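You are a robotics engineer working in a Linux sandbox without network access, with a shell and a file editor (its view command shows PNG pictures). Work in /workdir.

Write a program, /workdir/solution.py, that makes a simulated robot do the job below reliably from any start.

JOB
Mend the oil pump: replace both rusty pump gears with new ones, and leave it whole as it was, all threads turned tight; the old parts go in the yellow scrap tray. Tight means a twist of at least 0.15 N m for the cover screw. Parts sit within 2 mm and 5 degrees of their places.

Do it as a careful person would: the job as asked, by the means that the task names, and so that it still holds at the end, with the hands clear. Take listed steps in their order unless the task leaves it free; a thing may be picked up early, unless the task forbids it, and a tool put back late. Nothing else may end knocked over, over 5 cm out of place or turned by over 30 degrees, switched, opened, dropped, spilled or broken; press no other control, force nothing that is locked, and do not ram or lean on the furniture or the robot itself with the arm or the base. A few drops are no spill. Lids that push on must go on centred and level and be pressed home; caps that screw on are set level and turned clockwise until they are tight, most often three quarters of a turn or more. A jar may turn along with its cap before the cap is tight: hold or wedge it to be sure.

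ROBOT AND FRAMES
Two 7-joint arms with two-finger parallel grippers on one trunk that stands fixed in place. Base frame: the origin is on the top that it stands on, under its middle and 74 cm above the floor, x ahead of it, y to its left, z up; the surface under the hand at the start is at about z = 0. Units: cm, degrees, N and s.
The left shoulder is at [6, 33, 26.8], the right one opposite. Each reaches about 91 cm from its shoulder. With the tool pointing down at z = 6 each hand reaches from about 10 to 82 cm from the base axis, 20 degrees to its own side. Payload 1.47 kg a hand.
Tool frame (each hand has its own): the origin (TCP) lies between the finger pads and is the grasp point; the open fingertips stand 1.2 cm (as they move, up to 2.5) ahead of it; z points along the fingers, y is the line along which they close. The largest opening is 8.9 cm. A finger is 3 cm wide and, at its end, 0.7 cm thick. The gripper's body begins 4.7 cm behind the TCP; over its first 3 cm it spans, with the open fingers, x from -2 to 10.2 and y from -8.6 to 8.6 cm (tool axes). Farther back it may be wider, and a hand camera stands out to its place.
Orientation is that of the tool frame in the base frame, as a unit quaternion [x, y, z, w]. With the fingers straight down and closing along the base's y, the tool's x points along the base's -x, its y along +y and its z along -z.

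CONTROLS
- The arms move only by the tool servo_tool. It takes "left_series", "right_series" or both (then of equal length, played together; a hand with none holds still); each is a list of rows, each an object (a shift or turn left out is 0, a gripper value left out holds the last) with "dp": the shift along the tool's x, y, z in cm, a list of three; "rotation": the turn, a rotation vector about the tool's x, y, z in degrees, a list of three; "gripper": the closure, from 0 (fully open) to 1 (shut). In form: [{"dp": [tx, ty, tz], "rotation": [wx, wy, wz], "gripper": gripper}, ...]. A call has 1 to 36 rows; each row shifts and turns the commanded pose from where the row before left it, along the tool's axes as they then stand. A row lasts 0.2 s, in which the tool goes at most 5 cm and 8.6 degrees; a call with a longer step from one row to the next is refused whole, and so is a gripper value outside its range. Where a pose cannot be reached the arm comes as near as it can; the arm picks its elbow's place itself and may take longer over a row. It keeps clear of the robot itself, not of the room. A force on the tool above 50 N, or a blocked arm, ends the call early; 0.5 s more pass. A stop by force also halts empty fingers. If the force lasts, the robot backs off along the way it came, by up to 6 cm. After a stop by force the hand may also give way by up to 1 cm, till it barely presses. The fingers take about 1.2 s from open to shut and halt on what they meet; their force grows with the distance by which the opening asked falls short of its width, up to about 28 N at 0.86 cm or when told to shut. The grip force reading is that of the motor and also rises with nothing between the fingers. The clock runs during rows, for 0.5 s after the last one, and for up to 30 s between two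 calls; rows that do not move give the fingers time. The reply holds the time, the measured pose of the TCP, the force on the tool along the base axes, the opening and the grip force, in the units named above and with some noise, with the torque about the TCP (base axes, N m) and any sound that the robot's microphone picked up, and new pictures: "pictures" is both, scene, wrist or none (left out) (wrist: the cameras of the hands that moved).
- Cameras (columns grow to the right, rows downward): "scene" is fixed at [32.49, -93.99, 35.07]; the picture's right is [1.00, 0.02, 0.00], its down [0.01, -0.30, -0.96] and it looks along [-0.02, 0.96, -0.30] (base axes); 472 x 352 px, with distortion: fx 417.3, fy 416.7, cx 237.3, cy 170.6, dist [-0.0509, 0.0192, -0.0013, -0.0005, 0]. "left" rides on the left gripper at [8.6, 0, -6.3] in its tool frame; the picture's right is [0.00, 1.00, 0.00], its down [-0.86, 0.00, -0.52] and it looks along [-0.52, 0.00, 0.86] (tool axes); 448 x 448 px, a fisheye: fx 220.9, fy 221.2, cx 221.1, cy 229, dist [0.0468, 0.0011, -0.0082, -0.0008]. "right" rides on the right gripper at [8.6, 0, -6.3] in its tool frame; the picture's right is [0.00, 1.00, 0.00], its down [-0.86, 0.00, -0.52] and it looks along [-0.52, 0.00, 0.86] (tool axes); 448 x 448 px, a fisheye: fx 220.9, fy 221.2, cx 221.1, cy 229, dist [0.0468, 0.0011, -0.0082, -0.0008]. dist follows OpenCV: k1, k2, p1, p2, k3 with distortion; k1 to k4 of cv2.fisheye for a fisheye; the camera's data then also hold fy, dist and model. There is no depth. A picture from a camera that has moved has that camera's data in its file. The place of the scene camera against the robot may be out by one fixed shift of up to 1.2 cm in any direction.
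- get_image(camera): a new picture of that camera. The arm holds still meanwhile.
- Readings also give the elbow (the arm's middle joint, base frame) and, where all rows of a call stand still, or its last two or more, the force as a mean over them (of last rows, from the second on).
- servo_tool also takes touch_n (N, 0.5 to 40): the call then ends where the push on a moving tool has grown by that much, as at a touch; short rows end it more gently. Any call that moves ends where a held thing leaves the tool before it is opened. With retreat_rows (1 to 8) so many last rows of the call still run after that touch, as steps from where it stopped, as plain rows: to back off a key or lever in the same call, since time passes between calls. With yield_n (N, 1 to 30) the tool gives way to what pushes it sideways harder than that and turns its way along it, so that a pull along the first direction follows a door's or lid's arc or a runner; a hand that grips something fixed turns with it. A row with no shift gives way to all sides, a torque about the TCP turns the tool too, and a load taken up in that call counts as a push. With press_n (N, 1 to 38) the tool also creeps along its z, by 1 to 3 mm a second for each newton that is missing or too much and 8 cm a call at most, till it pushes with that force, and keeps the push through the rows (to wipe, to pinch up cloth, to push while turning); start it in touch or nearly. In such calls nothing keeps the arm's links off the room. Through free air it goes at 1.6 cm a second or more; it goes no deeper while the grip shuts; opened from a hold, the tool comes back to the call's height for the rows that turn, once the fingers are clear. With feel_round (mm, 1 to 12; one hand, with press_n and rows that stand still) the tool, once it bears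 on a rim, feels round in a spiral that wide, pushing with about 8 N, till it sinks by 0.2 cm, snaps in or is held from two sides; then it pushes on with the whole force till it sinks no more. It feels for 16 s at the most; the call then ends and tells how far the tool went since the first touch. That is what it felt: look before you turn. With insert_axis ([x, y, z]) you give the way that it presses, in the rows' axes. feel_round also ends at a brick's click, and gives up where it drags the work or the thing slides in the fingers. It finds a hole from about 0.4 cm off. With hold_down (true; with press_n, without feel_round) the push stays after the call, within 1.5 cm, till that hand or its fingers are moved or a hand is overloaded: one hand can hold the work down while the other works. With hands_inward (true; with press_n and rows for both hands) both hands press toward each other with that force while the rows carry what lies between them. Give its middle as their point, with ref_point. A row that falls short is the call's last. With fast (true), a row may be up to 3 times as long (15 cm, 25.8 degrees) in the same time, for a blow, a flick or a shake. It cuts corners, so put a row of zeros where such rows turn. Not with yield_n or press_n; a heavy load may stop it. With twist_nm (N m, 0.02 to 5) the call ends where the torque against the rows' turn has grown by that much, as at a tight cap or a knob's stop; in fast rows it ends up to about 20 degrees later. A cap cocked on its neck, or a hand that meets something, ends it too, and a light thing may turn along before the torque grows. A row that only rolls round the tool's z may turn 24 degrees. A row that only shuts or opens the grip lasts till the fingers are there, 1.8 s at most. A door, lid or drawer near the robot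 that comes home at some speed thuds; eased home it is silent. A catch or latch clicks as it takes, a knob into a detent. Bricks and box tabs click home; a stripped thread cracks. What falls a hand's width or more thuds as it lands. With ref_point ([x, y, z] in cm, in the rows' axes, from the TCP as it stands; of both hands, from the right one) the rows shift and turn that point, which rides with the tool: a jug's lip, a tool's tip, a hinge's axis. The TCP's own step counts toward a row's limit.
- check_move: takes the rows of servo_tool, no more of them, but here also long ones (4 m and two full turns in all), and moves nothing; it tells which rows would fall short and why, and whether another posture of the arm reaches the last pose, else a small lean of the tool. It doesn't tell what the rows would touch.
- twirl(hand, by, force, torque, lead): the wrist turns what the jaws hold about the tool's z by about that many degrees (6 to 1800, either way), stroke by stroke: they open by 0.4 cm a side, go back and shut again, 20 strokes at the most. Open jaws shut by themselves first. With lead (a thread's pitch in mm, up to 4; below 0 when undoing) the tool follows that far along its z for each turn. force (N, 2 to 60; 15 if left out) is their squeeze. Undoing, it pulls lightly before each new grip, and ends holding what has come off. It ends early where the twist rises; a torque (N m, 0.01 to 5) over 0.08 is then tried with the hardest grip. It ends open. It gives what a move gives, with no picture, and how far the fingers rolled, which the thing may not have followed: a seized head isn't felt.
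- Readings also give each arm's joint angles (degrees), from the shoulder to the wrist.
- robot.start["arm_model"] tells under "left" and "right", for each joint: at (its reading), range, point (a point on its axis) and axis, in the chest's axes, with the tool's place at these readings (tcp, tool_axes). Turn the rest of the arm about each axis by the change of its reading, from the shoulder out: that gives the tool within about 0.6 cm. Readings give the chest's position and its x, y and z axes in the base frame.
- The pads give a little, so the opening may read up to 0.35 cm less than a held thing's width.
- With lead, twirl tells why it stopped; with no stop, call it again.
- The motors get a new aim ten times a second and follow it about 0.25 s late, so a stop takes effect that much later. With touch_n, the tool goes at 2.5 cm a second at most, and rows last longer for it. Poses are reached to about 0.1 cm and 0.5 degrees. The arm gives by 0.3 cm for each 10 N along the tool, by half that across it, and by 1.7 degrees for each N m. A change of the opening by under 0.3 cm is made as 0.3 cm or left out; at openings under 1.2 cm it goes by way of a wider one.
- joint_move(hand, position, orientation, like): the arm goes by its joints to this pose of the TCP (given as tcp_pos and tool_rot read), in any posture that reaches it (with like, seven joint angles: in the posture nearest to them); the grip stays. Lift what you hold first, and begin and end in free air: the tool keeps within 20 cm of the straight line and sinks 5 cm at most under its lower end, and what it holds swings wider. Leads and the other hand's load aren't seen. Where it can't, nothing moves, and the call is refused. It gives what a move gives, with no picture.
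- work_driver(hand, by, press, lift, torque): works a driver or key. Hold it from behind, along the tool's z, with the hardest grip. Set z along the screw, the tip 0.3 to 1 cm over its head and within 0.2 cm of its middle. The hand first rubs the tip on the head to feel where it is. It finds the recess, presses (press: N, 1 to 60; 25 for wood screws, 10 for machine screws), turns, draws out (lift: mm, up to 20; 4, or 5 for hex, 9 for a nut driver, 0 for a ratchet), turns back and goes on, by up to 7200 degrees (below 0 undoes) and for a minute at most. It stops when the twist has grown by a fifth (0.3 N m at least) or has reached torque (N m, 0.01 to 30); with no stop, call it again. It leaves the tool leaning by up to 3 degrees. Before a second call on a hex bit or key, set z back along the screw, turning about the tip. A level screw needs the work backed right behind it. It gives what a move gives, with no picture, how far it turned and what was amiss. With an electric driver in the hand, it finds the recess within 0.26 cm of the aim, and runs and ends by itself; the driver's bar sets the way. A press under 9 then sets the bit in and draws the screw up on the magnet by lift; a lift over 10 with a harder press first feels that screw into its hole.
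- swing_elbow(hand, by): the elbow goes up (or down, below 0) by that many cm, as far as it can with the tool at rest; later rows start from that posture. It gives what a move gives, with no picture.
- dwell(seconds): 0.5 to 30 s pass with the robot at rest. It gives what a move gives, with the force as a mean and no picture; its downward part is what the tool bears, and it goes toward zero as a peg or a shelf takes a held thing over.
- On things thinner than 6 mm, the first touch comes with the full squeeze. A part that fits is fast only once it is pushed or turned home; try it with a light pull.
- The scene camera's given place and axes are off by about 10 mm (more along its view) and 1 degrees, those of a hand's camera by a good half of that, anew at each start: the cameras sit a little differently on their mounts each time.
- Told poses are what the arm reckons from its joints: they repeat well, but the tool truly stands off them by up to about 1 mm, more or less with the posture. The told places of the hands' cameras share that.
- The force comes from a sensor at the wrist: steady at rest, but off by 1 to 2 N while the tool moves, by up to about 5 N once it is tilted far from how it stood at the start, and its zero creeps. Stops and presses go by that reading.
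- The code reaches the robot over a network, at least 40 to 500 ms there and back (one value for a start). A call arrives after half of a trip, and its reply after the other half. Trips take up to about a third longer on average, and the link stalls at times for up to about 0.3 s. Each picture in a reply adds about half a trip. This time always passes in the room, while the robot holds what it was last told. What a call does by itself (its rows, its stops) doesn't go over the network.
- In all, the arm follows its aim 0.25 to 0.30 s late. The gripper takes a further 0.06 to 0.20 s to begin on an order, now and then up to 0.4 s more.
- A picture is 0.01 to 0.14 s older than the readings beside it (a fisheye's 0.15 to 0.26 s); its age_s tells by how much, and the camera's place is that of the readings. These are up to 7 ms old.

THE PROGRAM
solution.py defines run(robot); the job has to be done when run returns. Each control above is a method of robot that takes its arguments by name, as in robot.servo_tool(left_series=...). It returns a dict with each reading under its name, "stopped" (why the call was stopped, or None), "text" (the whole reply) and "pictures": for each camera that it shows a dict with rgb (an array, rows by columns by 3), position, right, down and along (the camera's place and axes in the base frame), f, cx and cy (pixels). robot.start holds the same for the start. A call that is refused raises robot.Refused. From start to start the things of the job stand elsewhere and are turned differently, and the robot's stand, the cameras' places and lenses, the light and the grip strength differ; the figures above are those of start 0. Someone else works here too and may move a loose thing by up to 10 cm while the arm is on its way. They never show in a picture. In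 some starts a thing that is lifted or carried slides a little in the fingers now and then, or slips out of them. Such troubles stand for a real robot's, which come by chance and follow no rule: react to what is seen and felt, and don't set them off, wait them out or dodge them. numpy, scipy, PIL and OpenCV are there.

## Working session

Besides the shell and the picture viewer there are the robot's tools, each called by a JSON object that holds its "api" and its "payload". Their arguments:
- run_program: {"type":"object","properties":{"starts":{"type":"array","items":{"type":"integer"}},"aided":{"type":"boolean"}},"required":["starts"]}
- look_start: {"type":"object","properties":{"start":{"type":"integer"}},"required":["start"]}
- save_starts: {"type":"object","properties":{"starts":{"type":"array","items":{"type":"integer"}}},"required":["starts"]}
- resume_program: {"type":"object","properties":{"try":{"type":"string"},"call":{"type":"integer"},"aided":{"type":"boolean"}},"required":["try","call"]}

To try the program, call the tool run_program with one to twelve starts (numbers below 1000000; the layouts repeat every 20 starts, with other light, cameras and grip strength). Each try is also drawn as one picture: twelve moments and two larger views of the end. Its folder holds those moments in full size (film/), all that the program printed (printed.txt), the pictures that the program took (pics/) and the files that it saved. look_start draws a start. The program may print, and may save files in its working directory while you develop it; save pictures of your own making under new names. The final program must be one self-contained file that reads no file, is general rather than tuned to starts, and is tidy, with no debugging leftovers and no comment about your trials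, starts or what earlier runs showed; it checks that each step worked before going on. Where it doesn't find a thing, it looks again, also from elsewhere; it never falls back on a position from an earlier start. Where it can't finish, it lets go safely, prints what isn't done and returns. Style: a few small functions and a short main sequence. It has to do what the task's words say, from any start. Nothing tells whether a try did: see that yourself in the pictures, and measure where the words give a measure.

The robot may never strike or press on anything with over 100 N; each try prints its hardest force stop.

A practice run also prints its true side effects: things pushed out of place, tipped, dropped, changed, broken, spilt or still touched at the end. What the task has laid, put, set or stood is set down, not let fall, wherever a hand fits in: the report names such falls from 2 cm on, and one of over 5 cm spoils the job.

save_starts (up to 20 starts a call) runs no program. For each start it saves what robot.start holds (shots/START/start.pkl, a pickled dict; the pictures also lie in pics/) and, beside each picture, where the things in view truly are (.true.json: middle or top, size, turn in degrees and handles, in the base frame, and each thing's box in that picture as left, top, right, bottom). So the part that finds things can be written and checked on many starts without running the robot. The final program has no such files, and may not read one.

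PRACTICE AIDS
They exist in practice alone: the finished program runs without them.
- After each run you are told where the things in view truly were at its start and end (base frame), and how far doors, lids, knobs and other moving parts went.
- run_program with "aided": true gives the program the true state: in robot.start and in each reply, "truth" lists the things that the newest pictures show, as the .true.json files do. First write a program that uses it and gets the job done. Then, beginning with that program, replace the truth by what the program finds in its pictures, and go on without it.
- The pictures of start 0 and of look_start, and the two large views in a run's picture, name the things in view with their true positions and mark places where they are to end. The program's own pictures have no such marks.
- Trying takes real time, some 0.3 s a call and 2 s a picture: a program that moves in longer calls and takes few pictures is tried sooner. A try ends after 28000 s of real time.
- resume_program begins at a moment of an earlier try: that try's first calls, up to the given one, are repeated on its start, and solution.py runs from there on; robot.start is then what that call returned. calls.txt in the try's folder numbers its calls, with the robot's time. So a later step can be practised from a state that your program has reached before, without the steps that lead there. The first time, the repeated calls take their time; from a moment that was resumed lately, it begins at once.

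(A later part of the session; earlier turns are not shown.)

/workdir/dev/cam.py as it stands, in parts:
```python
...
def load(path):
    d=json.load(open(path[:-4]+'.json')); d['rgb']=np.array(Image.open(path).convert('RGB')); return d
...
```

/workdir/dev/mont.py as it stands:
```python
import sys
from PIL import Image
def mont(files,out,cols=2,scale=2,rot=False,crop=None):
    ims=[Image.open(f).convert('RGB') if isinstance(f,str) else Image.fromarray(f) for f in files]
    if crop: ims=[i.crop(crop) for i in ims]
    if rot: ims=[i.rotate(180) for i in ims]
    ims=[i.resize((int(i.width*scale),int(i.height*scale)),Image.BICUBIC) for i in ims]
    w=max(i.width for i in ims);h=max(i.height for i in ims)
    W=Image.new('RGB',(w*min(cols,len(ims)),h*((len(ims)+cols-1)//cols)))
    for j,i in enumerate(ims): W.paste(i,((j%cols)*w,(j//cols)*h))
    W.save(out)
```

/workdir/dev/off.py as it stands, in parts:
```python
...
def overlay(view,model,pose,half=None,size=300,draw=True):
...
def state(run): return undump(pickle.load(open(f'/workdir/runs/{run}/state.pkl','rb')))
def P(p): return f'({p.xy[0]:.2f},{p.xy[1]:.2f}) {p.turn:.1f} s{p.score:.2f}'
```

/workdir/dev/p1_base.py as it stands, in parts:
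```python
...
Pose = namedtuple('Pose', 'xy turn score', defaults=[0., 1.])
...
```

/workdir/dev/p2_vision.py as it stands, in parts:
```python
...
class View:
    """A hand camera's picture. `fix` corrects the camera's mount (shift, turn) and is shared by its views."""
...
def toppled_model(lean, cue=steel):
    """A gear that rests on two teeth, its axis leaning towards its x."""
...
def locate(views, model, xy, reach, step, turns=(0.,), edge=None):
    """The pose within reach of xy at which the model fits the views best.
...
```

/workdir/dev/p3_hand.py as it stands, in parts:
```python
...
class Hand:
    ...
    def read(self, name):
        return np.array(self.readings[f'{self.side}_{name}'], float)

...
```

```bash
cd /workdir && cat dev/tail.py && cat dev/off.py && cat dev/s1.py
```

```text
# ======== dev harness ========
import pickle, time, traceback, functools, os
np.set_printoptions(precision=2, suppress=True, linewidth=200)
STATE = {}; LOG = open('log.txt', 'w'); NOW = {'t': 0, 'n': 0, 'depth': 0}
ALLT = pickle.load(open('/workdir/dev/allT.pkl', 'rb'))
def layout(robot): return int(os.getcwd().rsplit('start', 1)[1]) % 20
def fmt(a):
    if isinstance(a, tuple) and hasattr(a, '_fields'):
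        if isinstance(a, Model): return f'M({a.level:.1f},{a.cue.__name__})'
        return type(a).__name__[0] + '(' + ','.join(fmt(x) for x in a) + ')'
    if isinstance(a, (float, np.floating)): return f'{a:.2f}'
    if isinstance(a, np.ndarray): return str(a) if a.size < 8 else f'arr{a.shape}'
    if isinstance(a, (list, tuple)): return '[' + ','.join(fmt(x) for x in a) + ']' if len(a) < 5 else f'list{len(a)}'
    if isinstance(a, Hand): return a.side[0]
    if isinstance(a, (Bench, View)): return ''
    if callable(a): return getattr(a, '__name__', 'fn')
    return str(a)
def note(*a): LOG.write(f"{NOW['t']:6.1f} #{NOW['n']:<4d}" + ' ' * NOW['depth'] + ' '.join(fmt(x) for x in a) + '\n'); LOG.flush()
def logged(f, enter=False):
    @functools.wraps(f)
    def g(*a, **k):
        if enter: note('>', f.__name__, *a); NOW['depth'] += 1
        try: r = f(*a, **k)
        except Exception as e:
            if enter: NOW['depth'] -= 1
            note('!', f.__name__, repr(e)); raise
        if enter: NOW['depth'] -= 1; note('<', f.__name__, r)
        else: note('=', f.__name__, *a, *[f'{x}={fmt(y)}' for x, y in k.items()], '->', r)
        return r
    return g
class Spy:
    def __init__(s, robot): s.r = robot; s.start = robot.start; s.Refused = robot.Refused
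    def __getattr__(s, name):
        f = getattr(s.r, name)
        def g(*a, **k):
            r = f(*a, **k); NOW['n'] += 1; NOW['t'] = r.get('time', NOW['t'])
            side = 'left' if 'left_series' in k or 'left' in (k.get('hand'), k.get('camera')) else 'right'
            opts = {x: y for x, y in k.items() if not x.endswith('series')}
            if name == 'check_move':
                if 'short' in r['text']: note('  check', side, r['text'][:170])
            elif name == 'get_image':
                T = [t for t in r.get('truth', []) if 'centre' in t and t['name'] not in ('leaflet',) and any(w in t['name'] for w in ('pump', 'cover screw', 'key', 'scrap', 'gear board'))]
                T = [f"{t['name'].replace('pump ', '')}{t['centre']}y{t['yaw']:.0f}" + (f"T{t['tilt']}" if t['tilt'] else '') for t in T]
                new = [t for t in T if t not in NOW.setdefault('seen', set())]; NOW['seen'] |= set(T)
                note('  pic', side, *new)
            elif name != 'dwell':
                q = Rotation.from_quat(r[side + '_tool_rot']).as_matrix()
                ex = [l for l in r['text'].split('\n') if not l.startswith(('left_', 'right_', 'chest', 'time', 'left joints', 'right joints'))]
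                note('  ' + name[:5], side[0], len(k.get(side + '_series', [])), opts or '', r[side + '_tcp_pos'], f'h{bearing(q[:, 1]) + 90:.1f}', 'w', r[side + '_width'], 'F', r[side + '_contact_force'], 'Tz', r[side + '_wrist_torque'][2], 'J7', r[side + '_joint angles'][6], ' / '.join(ex)[:260])
            return r
        return g
for _n in [n for n in globals().get('QUIET', ('locate', 'calibrate')) if n in globals()]: globals()[_n] = logged(globals()[_n])
_sb = spot_bolts
def spot_bolts(*a):
    global locate
    keep = locate; locate = getattr(keep, '__wrapped__', keep)
    try: return _sb(*a)
    finally: locate = keep
for _n in globals().get('LOUD', ()): globals()[_n] = logged(globals()[_n], True)
for _c, _ns in ((Hand, ('lower',)), (Bench, ('choose', 'free_spot', 'use'))):
    for _n in _ns: setattr(_c, _n, logged(getattr(_c, _n)))
_run = run
def dump(x):
    if isinstance(x, View): return ('View', x.picture, x.fix.copy())
    if isinstance(x, Bench): return {k: dump(v) for k, v in vars(x).items()}
    if isinstance(x, Hand): return {k: dump(v) for k, v in vars(x).items() if k in ('side', 'fix', 'pump', 'load', 'parked')}
    if isinstance(x, dict): return {k: dump(v) for k, v in x.items()}
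    if isinstance(x, (list, tuple)): return [dump(v) for v in x]
    return x
def run(robot):
    try: _run(Spy(robot))
    except Exception:
        note(traceback.format_exc()); print(traceback.format_exc()[-400:])
    finally: pickle.dump(dump(STATE), open('state.pkl', 'wb'))
import pickle,sys,time,glob,json
exec(''.join(open(f'/workdir/dev/{f}.py').read() for f in('p1_base','p2_vision','p3_hand','p4_bench')))
sys.path.insert(0,'/workdir/dev')
from mont import mont
from cam import load as loadpic
np.set_printoptions(precision=2,suppress=True,linewidth=150)
ALLT=pickle.load(open('/workdir/dev/allT.pkl','rb'))
def overlay(view,model,pose,half=None,size=300,draw=True):
    half=half or model.radius*1.3; step=2*half/size
    uv=view.project(raised(grid(pose.xy,half,step),model.level)).astype(np.float32)
    im=cv2.remap(view.picture['rgb'],uv[...,0],uv[...,1],cv2.INTER_CUBIC); n=im.shape[0]//2
    if draw=='paint': im=np.repeat(np.uint8(np.clip(paint(view,model,pose,n,step)*150+80,0,255))[...,None],3,2)
    elif draw=='cue': im=np.repeat(np.uint8(np.clip(view.sample(model.cue,raised(grid(pose.xy,half,step),model.level))[0]*150+80,0,255))[...,None],3,2)
    elif draw:
      for c,s in (model.faces(view,pose) if callable(model.faces) else model.faces):
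        cells=(view.cast(placed(c,pose),model.level)-pose.xy)/step+n
        cv2.polylines(im,[np.int32(cells*16)],True,(0,255,0),1,cv2.LINE_AA,4)
    return np.ascontiguousarray(im.transpose(1,0,2)[::-1,::-1])
def undump(x):
    if isinstance(x,list) and len(x)==3 and isinstance(x[0],str) and x[0]=='View' or isinstance(x,tuple) and len(x)==3 and isinstance(x[0],str) and x[0]=='View': return View(x[1],x[2])
    if isinstance(x,dict): return {k:undump(v) for k,v in x.items()}
    if isinstance(x,list): return [undump(v) for v in x]
    return x
def state(run): return undump(pickle.load(open(f'/workdir/runs/{run}/state.pkl','rb')))
def P(p): return f'({p.xy[0]:.2f},{p.xy[1]:.2f}) {p.turn:.1f} s{p.score:.2f}'
def run(robot):
    bench=Bench(robot); STATE['bench']=bench
    bench.survey(); bench.take_stock()
    note('STOCK',bench.pump,bench.tray,bench.board,bench.key,len(bench.leaflet))
    STATE['survey']=list(bench.views)
    for h in (bench.hands[0],bench.hands[1]):
        bench.hand=h
        for o in bench.hands:
            if o is not h: o.park()
        bench.measure_pump(); note('PUMP',h.side,h.pump,h.fix)
    for t in ALLT[layout(robot)]:
        if t['name']=='new pump gear':
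            xy=np.array(t['centre'][:2]); hand=bench.use(xy,bench.pump.xy)
            g=bench.choose([Goal(xy,6.15,h) for h in CIRCLE]); note('GEAR',xy,hand.side,g,bench.clearance(g,2.2))
            hand.travel(g._replace(z=HOVER),opening=2.2); STATE.setdefault('gear',[]).append((t,[bench.look()]))
            if t['tilt']:
                for h in (0,90,180,270):
                    try: STATE['gear'][-1][1].append(bench.look_at(xy,headings=h+np.array([-15,0,15]),lead=2))
                    except Trouble as e: note(e)
    hand=bench.use(bench.key.xy,bench.pump.xy); STATE['key']=bench.look_at(bench.key.xy,20)
    note('SPOT',bench.free_spot(bench.pump.xy))
```

```bash
cd /workdir && python3 - <<'E'
import pickle,numpy as np
T=pickle.load(open('dev/allT.pkl','rb'))
for t in T[0]: print(t)
for k in range(20):
    d={}
    for t in T[k]:
        if 'centre' in t: d.setdefault(t['name'],[]).append(t)
    f=lambda t:'(%.0f,%.0f)%s'%(t['centre'][0],t['centre'][1],'T%s'%t['tilt'] if t.get('tilt') else '')
    print(k,' '.join(n.split()[-1]+':'+''.join(f(t) for t in v) for n,v in d.items() if n in('pump cover','new pump gear','scrap tray','gear board','leaflet') or 'key' in n or 'tray' in n or 'board' in n))
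E
```

```text
{'name': 'new pump gear', 'centre': [19.2, 23.3, 2.6], 'size': [4.3, 4.1, 5.2], 'yaw': 179.0, 'tilt': 0, 'foot_top_z': [0.0, 5.2], 'box': [362, -6, 408, 37]}
{'name': 'new pump gear', 'centre': [19.8, -0.7, 2.6], 'size': [4.3, 4.1, 5.2], 'yaw': 132.0, 'tilt': 0, 'foot_top_z': [0.0, 5.2], 'box': [191, -32, 231, -3]}
{'name': 'pump cover', 'centre': [27.2, -12.0, 6.1], 'size': [10.0, 9.1, 2.5], 'yaw': -90.0, 'tilt': 0, 'foot_top_z': [4.8, 7.3], 'box': [61, -9, 166, 83]}
{'name': 'cover screw', 'centre': [23.7, -8.9, 5.4], 'size': [1.3, 1.3, 2.2], 'yaw': -90.0, 'tilt': 0, 'foot_top_z': [4.3, 6.5], 'box': [127, -7, 147, 8]}
{'name': 'cover screw', 'centre': [30.7, -15.1, 5.4], 'size': [1.3, 1.3, 2.2], 'yaw': -90.0, 'tilt': 0, 'foot_top_z': [4.3, 6.5], 'box': [81, 56, 98, 73]}
{'name': 'leaflet', 'centre': [58.1, -21.6, 13.3], 'size': [42.0, 19.3, 26.5], 'yaw': -71.0, 'tilt': 0, 'foot_top_z': [0.0, 26.5], 'box': [-23, 141, 226, 424]}
{'name': 'red hex key', 'centre': [24.7, 15.6, 5.7], 'size': [7.6, 1.8, 10.6], 'yaw': -63.0, 'tilt': 0, 'foot_top_z': [0.4, 11.0], 'box': [316, -21, 425, 62]}
{'name': 'yellow scrap tray', 'centre': [28.1, -35.9, 1.5], 'size': [17.0, 13.0, 3.0], 'yaw': -52.0, 'tilt': 0, 'foot_top_z': [0.0, 3.0], 'box': [-34, -5, 88, 160]}
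{'name': 'gear board', 'centre': [21.0, 13.7, 1.6], 'size': [14.0, 13.0, 3.2], 'yaw': -63.0, 'tilt': 0, 'foot_top_z': [0.0, 3.2], 'box': [250, -32, 411, 89]}
0 gear:(19,23)(20,-1) cover:(27,-12) leaflet:(58,-22) key:(25,16) tray:(28,-36) board:(21,14)
1 gear:(10,17)(35,13) cover:(22,13) key:(43,31) leaflet:(59,16) board:(39,31) tray:(24,-14)
2 gear:(19,29)(28,19) cover:(27,28) key:(25,48) leaflet:(50,36) board:(22,46) tray:(21,-5)
3 gear:(32,8)(13,8) cover:(22,13) key:(35,33) leaflet:(54,5) board:(32,36)
4 gear:(39,-7)(32,-1) cover:(27,-12) key:(25,11) tray:(41,-42) leaflet:(62,-22) board:(21,12)
5 gear:(15,-0)(30,20) cover:(27,-12) key:(43,5) tray:(37,-36) leaflet:(61,-9) board:(39,6)
6 gear:(7,10)(29,-1) cover:(17,-12) key:(32,10) leaflet:(57,-11) tray:(30,-44) board:(27,10)
7 gear:(27,-13)(32,-28) cover:(22,-22) key:(23,4) leaflet:(57,-28) tray:(32,-44) board:(20,2)
8 gear:(37,-20)(16,-6) cover:(27,-22) key:(35,-4) leaflet:(61,-22) board:(31,-4) tray:(19,-53)
9 gear:(36,17)T90(26,43) cover:(27,8) leaflet:(64,3) key:(39,27) board:(35,28)
10 gear:(20,-5)(28,10) cover:(27,-22) key:(42,-1) leaflet:(57,-11) board:(38,-1) tray:(28,-45)
11 gear:(26,5)T46(34,-12) cover:(22,-12) leaflet:(53,-24) tray:(32,-41) key:(25,14) board:(21,13)
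12 gear:(20,4)(37,-16) cover:(27,-12) key:(44,12) leaflet:(61,-10) board:(40,11) tray:(24,-45)
13 gear:(15,10)(29,-1) cover:(27,8) key:(36,26) leaflet:(54,16) board:(32,27) tray:(20,-17)
14 gear:(22,6)(39,-24) cover:(27,-22) key:(26,-3) board:(22,-4) tray:(20,-52) leaflet:(60,-32)
15 gear:(11,-10)(21,18) cover:(22,-17) key:(41,-6) board:(37,-7) leaflet:(58,-14) tray:(28,-40)
16 gear:(19,1)(35,-7)T46 cover:(27,-17) key:(43,-1) board:(40,1) leaflet:(65,-14) tray:(28,-36)
17 gear:(17,19)(20,32) cover:(27,8) key:(42,27) board:(38,27) leaflet:(62,-1) tray:(30,-22)
18 gear:(25,22)T46(23,-3) cover:(27,-12) leaflet:(54,-6) key:(30,11) board:(26,12) tray:(28,-40)
19 gear:(15,3)(31,1) cover:(22,-7) leaflet:(48,1) tray:(25,-35) key:(29,19) board:(25,19)
```

View /workdir/start0/pics/000_scene.png

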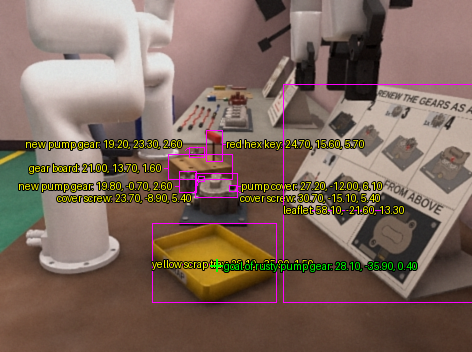

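```bash
cd /workdir && ls dev runs && grep -l twirl dev/*.py && grep -h twirl dev/e*.py | head && cat dev/lib0.py | head -120
```

```text
dev:
allT.pkl
build.sh
c1.py
cam.py
e1.py
e10.py
e11.py
e2.py
e3.py
e4.py
e5.py
e6.py
e7.py
e8.py
e9.py
lib0.py
mont.py
motion0.py
off.py
p1_base.py
p2_vision.py
p3_hand.py
p4_bench.py
plan_plot.py
r1.py
r2.py
s1.py
t1.py
t2.py
tail.py

runs:
002_start0
003_start0
004_start0
005_start0
006_start0
007_start0
008_start0
009_start0
010_start0
011_start0
012_start0
013_start0
014_start0
015_start11
015_start2
015_start6
015_start9
016_start0
016_start1
016_start2
016_start3
016_start4
016_start5
016_start6
016_start7
017_start7
018_start2
018_start9
dev/e2.py
dev/e9.py
    r=L.keep(robot.twirl(hand='left',by=-360,force=30,torque=1,lead=-1.25)); L.log('twirl'); print(extra(r))
    r=L.keep(robot.twirl(hand='left',by=90,force=30,torque=.3,lead=1.25)); L.log('twirl'); print(extra(r))
import numpy as np, cv2, pickle
from scipy.spatial.transform import Rotation as Rot

def down(yaw=0., tilt=0.):
    """tool pointing down; yaw about base z; tilt>0 swings the fingers outward (towards -x tool)"""
    return Rot.from_euler('z', yaw, degrees=True).as_matrix() @ np.diag([-1.,1,-1]) @ Rot.from_euler('y', -tilt, degrees=True).as_matrix()

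VERB=[1]
class Arm:
    def __init__(s, robot, hand, shared):
        s.robot, s.hand, s.sh = robot, hand, shared; s.sync()
    def sync(s): s.cp,s.cR=s.p,s.R
    @property
    def r(s): return s.sh['r']
    def get(s,k): return s.sh['r'][f'{s.hand}_{k}']
    @property
    def p(s): return np.array(s.get('tcp_pos'),float)
    @property
    def R(s): return Rot.from_quat(s.get('tool_rot')).as_matrix()
    def keep(s, r):
        s.sh['r'] = {**s.sh['r'], **r}
        return r
    def rows(s, p, R, step=4.5, ang=8., n=None):
        p0,R0=s.cp,s.cR
        rv=Rot.from_matrix(R0.T@R).as_rotvec(degrees=True)
        d=np.array(p,float)-p0
        n=n or max(1,int(np.ceil(max(np.linalg.norm(d)/step,np.linalg.norm(rv)/ang))))
        out=[];Rc=R0
        for i in range(n):
            out.append({'dp':(Rc.T@d/n).tolist(),'rotation':(rv/n).tolist()})
            Rc=Rc@Rot.from_rotvec(rv/n,degrees=True).as_matrix()
        return out
    def servo(s, rows, **kw):
        r=s.keep(s.robot.servo_tool(**{s.hand+'_series':rows},**kw))
        p,R=s.cp.copy(),s.cR
        for w in rows:
            p=p+R@np.array(w.get('dp',[0,0,0.])); R=R@Rot.from_rotvec(w.get('rotation',[0,0,0.]),degrees=True).as_matrix()
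        if 'feel_round' in kw or 'yield_n' in kw or 'twist_nm' in kw: s.sync()
        elif 'press_n' in kw:
            s.cp=p+R[:,2]*((s.p-p)@R[:,2]); s.cR=R
        elif r['stopped']:
            d=p-s.cp; d/=np.linalg.norm(d)+1e-9
            s.cp=s.cp+d*((s.p-s.cp)@d)
        else: s.cp,s.cR=p,R
        return r
    def move(s,p,R=None,step=4.5,ang=8.,g=None,**kw):
        R=s.cR if R is None else R
        rows=s.rows(p,R,step,ang)
        if g is not None: rows[0]['gripper']=g
        while len(rows)>36:
            s.servo(rows[:36]); rows=rows[36:]
        r=s.servo(rows,**kw)
        s.log('move',np.round(p,2))
        return r
    def grip(s,g,**kw):
        r=s.servo([{'gripper':g}],**kw); s.log('grip',g); return r
    def log(s,*a):
        if VERB[0]: print(s.hand[0],*a,'->',s.p,'w',s.get('width'),'ff',s.get('finger_force'),'F',s.get('contact_force'),'T',s.get('wrist_torque'),'J7',s.get('joint angles')[6],(s.r.get('stopped') or '')[:17],'t',s.r['time'])
    def shot(s):
        r=s.robot.get_image(camera=s.hand)
        return r['pictures'][s.hand]

def arms(robot):
    sh={'r':dict(robot.start)}
    return Arm(robot,'left',sh),Arm(robot,'right',sh)
def truth(r,name):
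    return [t for t in r['truth'] if t['name']==name and 'centre' in t]

def extra(r):
    return [l for l in r['text'].split('\n') if not l.startswith(('left_','right_','chest','time','left joints','right joints'))]
def gw(w): return float(np.clip(1-w/8.87,0,1))
def tr(r,*names):
    for n in names:
        print('   TRUE',n,[(t['centre'],t['yaw'],t['foot_top_z']) for t in truth(r,n)])
def settle(A,p,R,tol=.03,n=4):
    v=VERB[0]; VERB[0]=0; out=[]
    for i in range(n):
        e=A.p-p; a=np.linalg.norm(Rot.from_matrix(A.R@R.T).as_rotvec(degrees=True))
        out.append((e.round(2).tolist(),round(float(a),2)))
        if np.abs(e).max()<tol: break
        A.move(p,R)
    VERB[0]=v; print('settle',out)
def roll(A,deg,step=23,**kw):
    n=int(np.ceil(abs(deg)/step))
    r=A.servo([{'rotation':[0,0,deg/n]}]*n,**kw); A.log('roll',deg); return r
def turnrows(deg,lead=0):
    n=int(np.ceil(abs(deg)/23.5))
    return [{'rotation':[0,0,deg/n],'dp':[0,0,lead*deg/n/360]}]*n
```

```bash
cd /workdir && cat dev/e9.py; echo ------; cat dev/e10.py; echo -----; cat dev/e11.py; for r in 010 011; do echo == $r; cut -c1-260 runs/${r}_start0/printed.txt | tail -30; done
```

```text
def q(r,name,f=lambda t:1): print('   T',[(t['centre'],t['yaw'],t['foot_top_z']) for t in truth(r,name) if f(t)])
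def run(robot):
    L,R=arms(robot)
    VERB[0]=0
    L.grip(gw(3.4)); L.sync(); L.cR=L.R
    L.move([27.2,-12,12],down(90))
    xy=(30.7,-15.1)
    L.move([*xy,12],down(280-110),g=gw(2.1))
    L.move([*xy,12],down(280))
    L.move([*xy,8.85],step=.5,touch_n=3)
    for i in range(8):
        r=L.servo([{'gripper':1}]); print('T0',L.get('wrist_torque'))
        VERB[0]=1
        r=L.servo(turnrows(280,.125),twist_nm=.2,pictures='wrist'); L.log('stroke'); q(r,'cover screw',lambda t:t['centre'][0]>27); print(extra(r))
        if r['stopped']: break
        L.servo([{'gripper':gw(2.1)}]+turnrows(-280))
    for i in range(4):
        r=L.servo([{'rotation':[0,0,2]}]*3,pictures='wrist'); L.log('more'); q(r,'cover screw',lambda t:t['centre'][0]>27)
    L.grip(gw(2.1))
    r=L.keep(robot.twirl(hand='left',by=90,force=30,torque=.3,lead=1.25)); L.log('twirl'); print(extra(r))
    r=robot.get_image(camera='left'); q(r,'cover screw',lambda t:t['centre'][0]>27)
------
def q(r,name,f=lambda t:1): print('   T',[(t['centre'],t['yaw'],t['foot_top_z']) for t in truth(r,name) if f(t)])
def run(robot):
    L,R=arms(robot)
    L.move([24.7,15.6,15],down(108),g=gw(3.5))
    L.move([24.7,15.6,11.6],step=1.5,touch_n=3)
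    r=L.grip(1); 
    for z in (12,12.5,13.5,15):
        r=L.move([24.7,15.6,z],step=.5,pictures='wrist'); q(r,'red hex key'); print(r['stopped'])
    r=L.move([24.7,15.6,20],step=1,pictures='wrist'); q(r,'red hex key')
    if L.get('width')<1: return
    for xy in [(23.7,-8.9),(30.7,-15.1)]:
        r=L.move([*xy,20],down(200),pictures='wrist'); q(r,'red hex key')
        L.move([*xy,18.7 if xy[0]<25 else 18.2],step=.5)
        for i in range(3):
            r=L.keep(robot.work_driver(hand='left',by=2200,press=10,lift=5,torque=.45)); L.sync(); L.log('driver'); print(extra(r), L.R[:,2].round(3))
            r2=robot.get_image(camera='left'); q(r2,'cover screw'); q(r2,'red hex key')
            if r['stopped']: break
        r=L.move([*L.p[:2],20],step=.5,pictures='wrist'); q(r,'red hex key')
    r=L.move([24.7,15.6,20],down(117),pictures='wrist'); q(r,'red hex key')
    L.move([24.7,15.6,15],step=2)
    r=L.move([24.7,15.6,11.2],step=.2,touch_n=3,pictures='wrist'); q(r,'red hex key')
-----
def q(r,name,f=lambda t:1): return [(t['centre'],t['yaw']) for t in truth(r,name) if f(t)]
def run(robot):
    L,R=arms(robot)
    VERB[0]=0
    for d in [3]*5+[-3]*20+[3]*22:
        r=L.servo([{'rotation':[0,0,d]}],pictures='wrist' if 0 else 'none') if 0 else L.servo([{'rotation':[0,0,d]}])
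        print(d,round(np.degrees(np.arctan2(-L.R[1,0],-L.R[0,0])),1),L.get('wrist_torque')[2],L.get('contact_force'),q(r,'cover screw',lambda t:t['centre'][0]>27),q(r,'red hex key'))
== 010
(0.05, 0, 0) [-0.03 -0.06 -0.  ] [-0.24 -0.08  0.32]
(0, 0, 0) [-0.03 -0.05 -0.01] [-0.24 -0.08  0.32]
(0, 0, 0) [-0.03 -0.05 -0.01] [-0.24 -0.08  0.32]
(0, 0, 1) [-0.08  0.11  0.02] [-0.24 -0.08  0.32]
(0, 0, 1) [-0.09  0.03  0.02] [-0.24 -0.08  0.32]
(-0.15, 0, 0) [-0.04  0.03  0.04] [-0.24 -0.08  0.32]
l move [38.1  2.   3.8] -> [38.03  2.01  3.82] w 2.93 ff 0.0 F [0.3, 0.7, 0.0] T [-0.09, 0.03, -0.01] J7 -61.2  t 350.0
l move [38.1  2.   2.9] -> [38.07  2.    3.3 ] w 2.93 ff 0.1 F [0.1, 0.4, 0.4] T [-0.04, 0.03, -0.01] J7 -61.8 stopped in row 7  t 352.3
l grip 1 -> [38.09  1.98  3.35] w 2.13 ff 27.8 F [0.6, 0.2, 1.4] T [-0.06, 0.0, -0.04] J7 -61.8  t 354.1
   T [([38.1, 2.0, 1.3], -90.0, [0.0, 2.5])]
l move [38.1  2.  12. ] -> [37.96  2.08 12.03] w 2.13 ff 27.9 F [-0.1, 0.2, -2.0] T [-0.04, -0.02, -0.01] J7 -49.7  t 356.5
   T [([38.0, 2.1, 9.9], -90.0, [8.6, 11.2])]
l move [ 27.2 -12.    7.9] -> [ 27.2  -12.05   8.25] w 2.13 ff 28.4 F [0.2, 0.2, -1.5] T [-0.04, 0.03, -0.01] J7 -36.0 stopped in row 21 t 364.7
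   T [([27.1, -12.0, 6.1], -90.0, [4.9, 7.4])]
l move [ 27.05 -12.     7.9 ] -> [ 27.06 -12.02   9.68] w 2.07 ff 28.0 F [0.3, 0.4, -1.8] T [-0.03, 0.03, -0.02] J7 -34.6 stopped in row 8  t 370.3
   T [([27.0, -12.1, 7.4], -90.0, [6.1, 8.8])]
l move [ 27.35 -12.     7.9 ] -> [ 27.31 -12.05   9.68] w 2.07 ff 27.8 F [0.1, 0.1, -1.9] T [-0.02, 0.01, -0.01] J7 -34.8 stopped in row 9  t 375.7
   T [([27.3, -12.1, 7.4], -90.0, [6.1, 8.7])]
l move [ 27.2  -12.15   7.9 ] -> [ 27.22 -12.15   9.7 ] w 2.07 ff 28.3 F [0.1, 0.4, -1.9] T [-0.07, 0.01, 0.0] J7 -34.5 stopped in row 9  t 380.9
   T [([27.2, -12.2, 7.4], -90.0, [6.1, 8.8])]
l move [ 27.2  -11.85   7.9 ] -> [ 27.16 -11.93   8.41] w 2.07 ff 27.8 F [0.0, 0.2, -1.6] T [-0.03, 0.0, 0.0] J7 -35.1 stopped in row 19 t 388.4
   T [([27.1, -12.0, 6.2], -90.0, [4.9, 7.5])]
l move [ 27.5 -12.    7.9] -> [ 27.43 -12.07  10.32] w 2.03 ff 27.6 F [0.0, 0.3, -2.0] T [-0.05, 0.01, -0.01] J7 -34.0 stopped in row 3  t 392.9
   T [([27.4, -12.1, 7.5], -90.0, [6.2, 8.8])]
l move [ 27.2 -11.7   7.9] -> [ 27.19 -11.82  10.08] w 2.03 ff 27.8 F [0.6, -0.8, -2.4] T [-0.08, 0.0, 0.0] J7 -33.7 stopped in row 6  t 397.7
   T [([27.2, -11.9, 7.2], -90.0, [5.9, 8.6])]
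l feel -> [ 27.2  -11.83   8.87] w 2.03 ff 27.5 F [0.4, -0.1, 8.4] T [0.26, 0.13, 0.05] J7 -32.7  t 416.1
['the left tool went since the first touch: [-0.08, 0.0, -0.06]']
   T [([27.2, -11.9, 6.1], -90.0, [4.8, 7.3])]
   T [([23.7, -8.9, 5.9], 105.0, [4.8, 7.0]), ([30.7, -15.1, 5.9], 118.0, [4.8, 7.0])]
== 011
   T [([30.7, -15.1, 5.7], -81.0, [4.6, 6.8])]
[]
T0 [-0.03, -0.01, -0.01]
l stroke -> [ 30.58 -15.04   8.17] w 1.31 ff 28.3 F [0.5, -2.0, 0.9] T [-0.17, 0.04, -0.01] J7 -119.5  t 454.1
   T [([30.7, -15.1, 5.6], 1.0, [4.5, 6.8])]
[]
T0 [-0.06, 0.02, 0.0]
l stroke -> [ 30.59 -15.03   8.17] w 1.27 ff 27.7 F [0.8, -1.6, 3.1] T [-0.14, 0.07, -0.01] J7 -119.2  t 463.0
   T [([30.7, -15.1, 5.6], 82.0, [4.5, 6.7])]
[]
T0 [-0.02, 0.11, 0.01]
l stroke -> [ 30.55 -15.06   8.17] w 1.27 ff 28.5 F [-0.1, 0.2, 7.1] T [-0.16, 0.05, 0.02] J7 -118.0  t 472.3
   T [([30.7, -15.1, 5.5], 163.0, [4.4, 6.6])]
[]
T0 [0.0, 0.17, -0.03]
l stroke -> [ 30.53 -15.03   8.17] w 1.27 ff 27.8 F [-1.0, 0.6, 3.2] T [-0.08, 0.05, -0.05] J7 48.1 stopped in row 6  t 482.3
   T [([30.7, -15.1, 5.4], 104.0, [4.3, 6.5])]
['stopped in row 6 (left hand): the torque grew by the amount asked; the commanded pose is now the measured one']
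l more -> [ 30.6  -15.02   8.15] w 1.27 ff 27.8 F [-1.0, 0.6, 3.2] T [-0.09, 0.03, 0.16] J7 42.7  t 484.0
   T [([30.7, -15.1, 5.4], 104.0, [4.3, 6.5])]
l more -> [ 30.63 -15.01   8.15] w 1.31 ff 27.8 F [0.8, -0.1, 2.8] T [-0.07, 0.01, 0.12] J7 37.3  t 485.8
   T [([30.7, -15.1, 5.4], 104.0, [4.3, 6.5])]
l more -> [ 30.64 -14.99   8.15] w 1.31 ff 27.1 F [0.3, 0.2, 0.8] T [-0.03, -0.02, 0.09] J7 31.3  t 487.6
   T [([30.7, -15.1, 5.4], 104.0, [4.3, 6.5])]
l more -> [ 30.64 -14.99   8.15] w 1.27 ff 27.7 F [-0.2, 2.8, 0.9] T [-0.09, 0.08, 0.01] J7 26.1  t 489.4
   T [([30.7, -15.1, 5.4], 104.0, [4.3, 6.5])]
l grip 0.7632468996617813 -> [ 30.64 -15.03   8.16] w 2.07 ff 0.1 F [0.1, 0.2, 0.0] T [-0.03, 0.02, -0.02] J7 26.0  t 491.2
l twirl -> [ 30.7  -15.1    8.19] w 2.07 ff 0.0 F [0.3, 0.2, 0.3] T [-0.02, 0.02, -0.02] J7 -48.0  t 500.3
['fingers rolled: 90.0', 'strokes: 2']
   T [([30.7, -15.1, 5.4], 103.0, [4.3, 6.5])]
```

```bash
cd /workdir && python3 - <<'E'
import pickle,numpy as np
T=pickle.load(open('dev/allT.pkl','rb'))
B={'L':np.array([6,33.]),'R':np.array([6,-33.])}
def sl(h,p):
    d=np.linalg.norm(p-B[h]); o=np.linalg.norm(p-B[h]*[1,-1]); return min(d-17.5,70-d,o-23)
for k in range(20):
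    s=f'{k:2d} '
    for n in('pump cover','yellow scrap tray','red hex key','new pump gear'):
        for t in T[k]:
            if t['name']==n and 'centre' in t:
                p=np.array(t['centre'][:2]); s+=f"{n.split()[-1]}({p[0]:.0f},{p[1]:.0f}) L{sl('L',p):.0f} R{sl('R',p):.0f} | "
    print(s)
E
sed -n 1,200p runs/018_start2/log.txt | cut -c1-200 | tail -32
```

```text
 0 cover(27,-12) L7 R12 | tray(28,-36) L-2 R5 | key(25,16) L8 R3 | gear(19,23) L-1 R-7 | gear(20,-1) L12 R13 | 
 1 cover(22,13) L8 R3 | tray(24,-14) L3 R9 | key(43,31) L20 R-4 | gear(10,17) L-1 R-7 | gear(35,13) L18 R13 | 
 2 cover(27,28) L4 R-1 | tray(21,-5) L8 R14 | key(25,48) L7 R-13 | gear(19,29) L-4 R-10 | gear(28,19) L8 R3 | 
 3 cover(22,13) L8 R3 | key(35,33) L12 R-2 | gear(32,8) L19 R13 | gear(13,8) L9 R3 | 
 4 cover(27,-12) L7 R12 | tray(41,-42) L-13 R18 | key(25,11) L11 R6 | gear(39,-7) L18 R24 | gear(32,-1) L18 R20 | 
 5 cover(27,-12) L7 R12 | tray(37,-36) L-6 R14 | key(43,5) L24 R17 | gear(15,-0) L11 R11 | gear(30,20) L10 R5 | 
 6 cover(17,-12) L1 R6 | tray(30,-44) L-11 R9 | key(32,10) L17 R12 | gear(7,10) L6 R1 | gear(29,-1) L17 R18 | 
 7 cover(22,-22) L-3 R2 | tray(32,-44) L-11 R10 | key(23,4) L16 R11 | gear(27,-13) L6 R12 | gear(32,-28) L3 R9 | 
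 8 cover(27,-22) L1 R6 | tray(19,-53) L-17 R6 | key(35,-4) L18 R24 | gear(37,-20) L8 R16 | gear(16,-6) L6 R12 | 
 9 cover(27,8) L15 R10 | key(39,27) L16 R2 | gear(36,17) L16 R10 | gear(26,43) L5 R-9 | 
10 cover(27,-22) L1 R6 | tray(28,-45) L-11 R8 | key(42,-1) L21 R22 | gear(20,-5) L8 R13 | gear(28,10) L15 R9 | 
11 cover(22,-12) L4 R9 | tray(32,-41) L-8 R9 | key(25,14) L10 R4 | gear(26,5) L17 R12 | gear(34,-12) L11 R17 | 
12 cover(27,-12) L7 R12 | tray(24,-45) L-10 R4 | key(44,12) L25 R11 | gear(20,4) L15 R9 | gear(37,-16) L12 R18 | 
13 cover(27,8) L15 R10 | tray(20,-17) L-1 R4 | key(36,26) L13 R4 | gear(15,10) L8 R2 | gear(29,-1) L16 R18 | 
14 cover(27,-22) L1 R6 | tray(20,-52) L-16 R6 | key(26,-3) L13 R18 | gear(22,6) L14 R9 | gear(39,-24) L4 R16 | 
15 cover(22,-17) L-0 R5 | tray(28,-40) L-7 R6 | key(41,-6) L17 R26 | gear(11,-10) L0 R6 | gear(21,18) L4 R-2 | 
16 cover(27,-17) L4 R9 | tray(28,-36) L-2 R4 | key(43,-1) L19 R21 | gear(19,1) L13 R12 | gear(35,-7) L16 R21 | 
17 cover(27,8) L15 R10 | tray(30,-22) L3 R9 | key(42,27) L19 R-0 | gear(17,19) L1 R-5 | gear(20,32) L-3 R-9 | 
18 cover(27,-12) L7 R12 | tray(28,-40) L-6 R6 | key(30,11) L15 R9 | gear(25,22) L5 R-1 | gear(23,-3) L12 R17 | 
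19 cover(22,-7) L8 R13 | tray(25,-35) L-4 R2 | key(29,19) L9 R4 | gear(15,3) L13 R8 | gear(31,1) L19 R18 | 
  50.6 #25  = choose  [G([24.48 31.71],14.50,-54.43,0.00),G([25.64 30.08],14.50,-54.43,0.00),G([26.8  28.46],14.50,-54.43,0.00)] -> G([26.8  28.46],14.50,-54.43,0.00)
  52.3 #26    servo r 3  [26.92,28.40,14.54] h-54.7 w 8.88 F [0.20,-0.40,-0.40] Tz -0.01 J7 136.10 
  53.5 #28    pic right
  53.5 #29    check right right hand would fall short: row 3, 4, 5, 6, 7, 8, 9 (row 3: the arm would meet the other arm; short by 0.6 cm and 4.0 degrees; no clear posture reaches the last pose fro
  53.5 #30    check right right hand would fall short: row 5, 6, 7, 8, 9 (row 5: the arm would meet the other arm; short by 0.6 cm and 6.0 degrees; no clear posture reaches the last pose from here
  53.5 #31  = choose  [G([16.79 24.69],14.50,15.57,0.00),G([21.03 25.87],14.50,15.57,0.00),G([25.27 27.05],14.50,15.57,0.00)] -> G([25.27 27.05],14.50,15.57,0.00)
  56.5 #32    servo r 9  [25.30,27.00,14.55] h15.6 w 8.88 F [0.20,0.10,-0.10] Tz 0.00 J7 72.20 
  57.6 #34    pic right
  57.6 #35  = choose  [G([25.12 24.34],14.50,55.57,0.00),G([26.03 25.66],14.50,55.57,0.00),G([26.93 26.98],14.50,55.57,0.00)] -> G([25.12 24.34],14.50,55.57,0.00)
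  59.7 #36    servo r 5  [25.22,24.30,14.56] h55.7 w 8.88 F [0.50,0.10,0.00] Tz 0.00 J7 35.20 
  60.8 #38    pic right
  60.8 #39    check right right hand would fall short: row 1, 2, 3, 4, 5, 6, 7, 8, 9 (row 1: the arm would meet the other arm; short by 0.5 cm and 0.0 degrees; another posture of the arm reaches t
  60.8 #40    check right right hand would fall short: row 1, 2 (row 1: the arm would meet the other arm; short by 0.5 cm and 0.0 degrees; another posture of the arm reaches the last pose)
  60.8 #41    check right right hand would fall short: row 1, 2, 3, 4, 5, 6, 7, 8, 9 (row 1: the arm would meet the other arm; short by 0.5 cm and 0.0 degrees; another posture of the arm reaches t
  60.8 #41  ! choose Trouble('a place is out of reach')
  60.8 #41  Traceback (most recent call last):
  File "solution.py", line 674, in run
    try: _run(Spy(robot))
         ~~~~^^^^^^^^^^^^
  File "solution.py", line 591, in run
    bench.measure_pump(); note('PUMP',h.side,h.pump,h.fix)
    ~~~~~~~~~~~~~~~~~~^^
  File "solution.py", line 569, in measure_pump
    hand.travel(self.choose(options), opening=9)
                ~~~~~~~~~~~^^^^^^^^^
  File "solution.py", line 626, in g
    try: r = f(*a, **k)
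             ~^^^^^^^^^
  File "solution.py", line 552, in choose
    raise Trouble('a place is out of reach')
<run_path>.Trouble: a place is out of reach
```

```bash
cd /workdir && cat dev/t2.py | head -60; python3 - <<'E'
import pickle
for r in ('015_start11','015_start9'):
    d=pickle.load(open(f'/workdir/runs/{r}/shots.pkl','rb'))
    print(type(d), len(d))
    it=d.items() if isinstance(d,dict) else enumerate(d)
    for k,v in it:
        if isinstance(v,dict): print(k,{a:(b if isinstance(b,(str,int,float)) else type(b).__name__) for a,b in list(v.items())[:6]})
        else: print(k,type(v),[type(x).__name__ if not isinstance(x,str) else x for x in v][:6])
    break
E
```

```text
exec(open('dev/off.py').read())
d=pickle.load(open('runs/015_start11/shots.pkl','rb')); fix=np.array([-0.07,-0.11,1.35,-0.02,0.57,-0.57]); V11=[View(d['shots'][i]['pic'],fix) for i in (9,10,11,12,14)]
xy=np.array([26.,4.5])
for edge in (.3,.6):
    m=toppled_model(46); g=locate(V11,m,xy,2,.1,np.arange(0,360,6.),edge); print(edge,P(g),[round(float(locate([v],m,g.xy,.2,.1,[g.turn],edge).score),2) for v in V11])
ims=[]
def odd(r,g,b): return 1-bare(r,g,b)
for views in (state('018_start2')['survey'],state('018_start9')['survey'],[View(s['pic'],np.zeros(6)) for s in d['shots'] if s['tag'] in('survey','high')]):
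    G=np.stack(np.meshgrid(np.arange(0.,56,.25),np.arange(-56.,56,.25)),-1)
    M=np.ones(G.shape[:2]); N=M*0; best=M*1e9; rgb=np.zeros(G.shape[:2]+(3,),np.uint8)
    for v in views:
        o,seen=v.sample(odd,raised(G,2.2)); dist=apart(G,v.origin[:2]); seen&=dist<1.0*v.origin[2]
        o=cv2.GaussianBlur(o,(0,0),2)
        M[seen]=np.minimum(M,o)[seen]; N+=seen
        uv=v.project(raised(G,2.2)).astype(np.float32); im=cv2.remap(v.picture['rgb'],uv[...,0],uv[...,1],cv2.INTER_LINEAR); k=seen&(dist<best); rgb[k]=im[k]; best[k]=dist[k]
    M[N==0]=0
    f=lambda a:np.ascontiguousarray(a.transpose(1,0,2)[::-1,::-1])
    ims+=[f(rgb),f(np.repeat(np.uint8(np.clip(M,0,1)*255)[...,None],3,2))]
mont(ims,'v/a.png',2,1.6)
<class 'dict'> 3
shots <class 'list'> ['dict', 'dict', 'dict', 'dict', 'dict', 'dict']
truth <class 'list'> ['dict', 'dict', 'dict', 'dict', 'dict', 'dict']
last <class 'list'> ['dict', 'dict', 'dict', 'dict', 'dict', 'dict']
```

```bash
cd /workdir && cat > dev/t3.py <<'E'
exec(open('dev/off.py').read())
d=pickle.load(open('runs/015_start11/shots.pkl','rb')); fix=np.array([-0.07,-0.11,1.35,-0.02,0.57,-0.57]); V11=[View(d['shots'][i]['pic'],fix) for i in (9,10,11,12,14)]
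s9=state('018_start9'); V9=[v for t,vs in s9['gear'] if t['tilt'] for v in vs]
ims=[]
m=toppled_model(46); g=Pose(np.array([26.5,4.9]),265.)
for dr in (False,'cue','paint'): ims+=[overlay(v,m,g,size=200,draw=dr) for v in V11]
m=toppled_model(90); g=locate(V9,m,np.array([36,17.]),2,.1,np.arange(0,180,6.),.6); print(P(g),len(V9))
for dr in (False,'cue','paint'): ims+=[overlay(v,m,g,size=200,draw=dr) for v in V9[:5]]
mont(ims,'v/a.png',5,1)
E
python3 dev/t3.py
```

```text
(35.62,17.38) 36.2 s0.69 5
```

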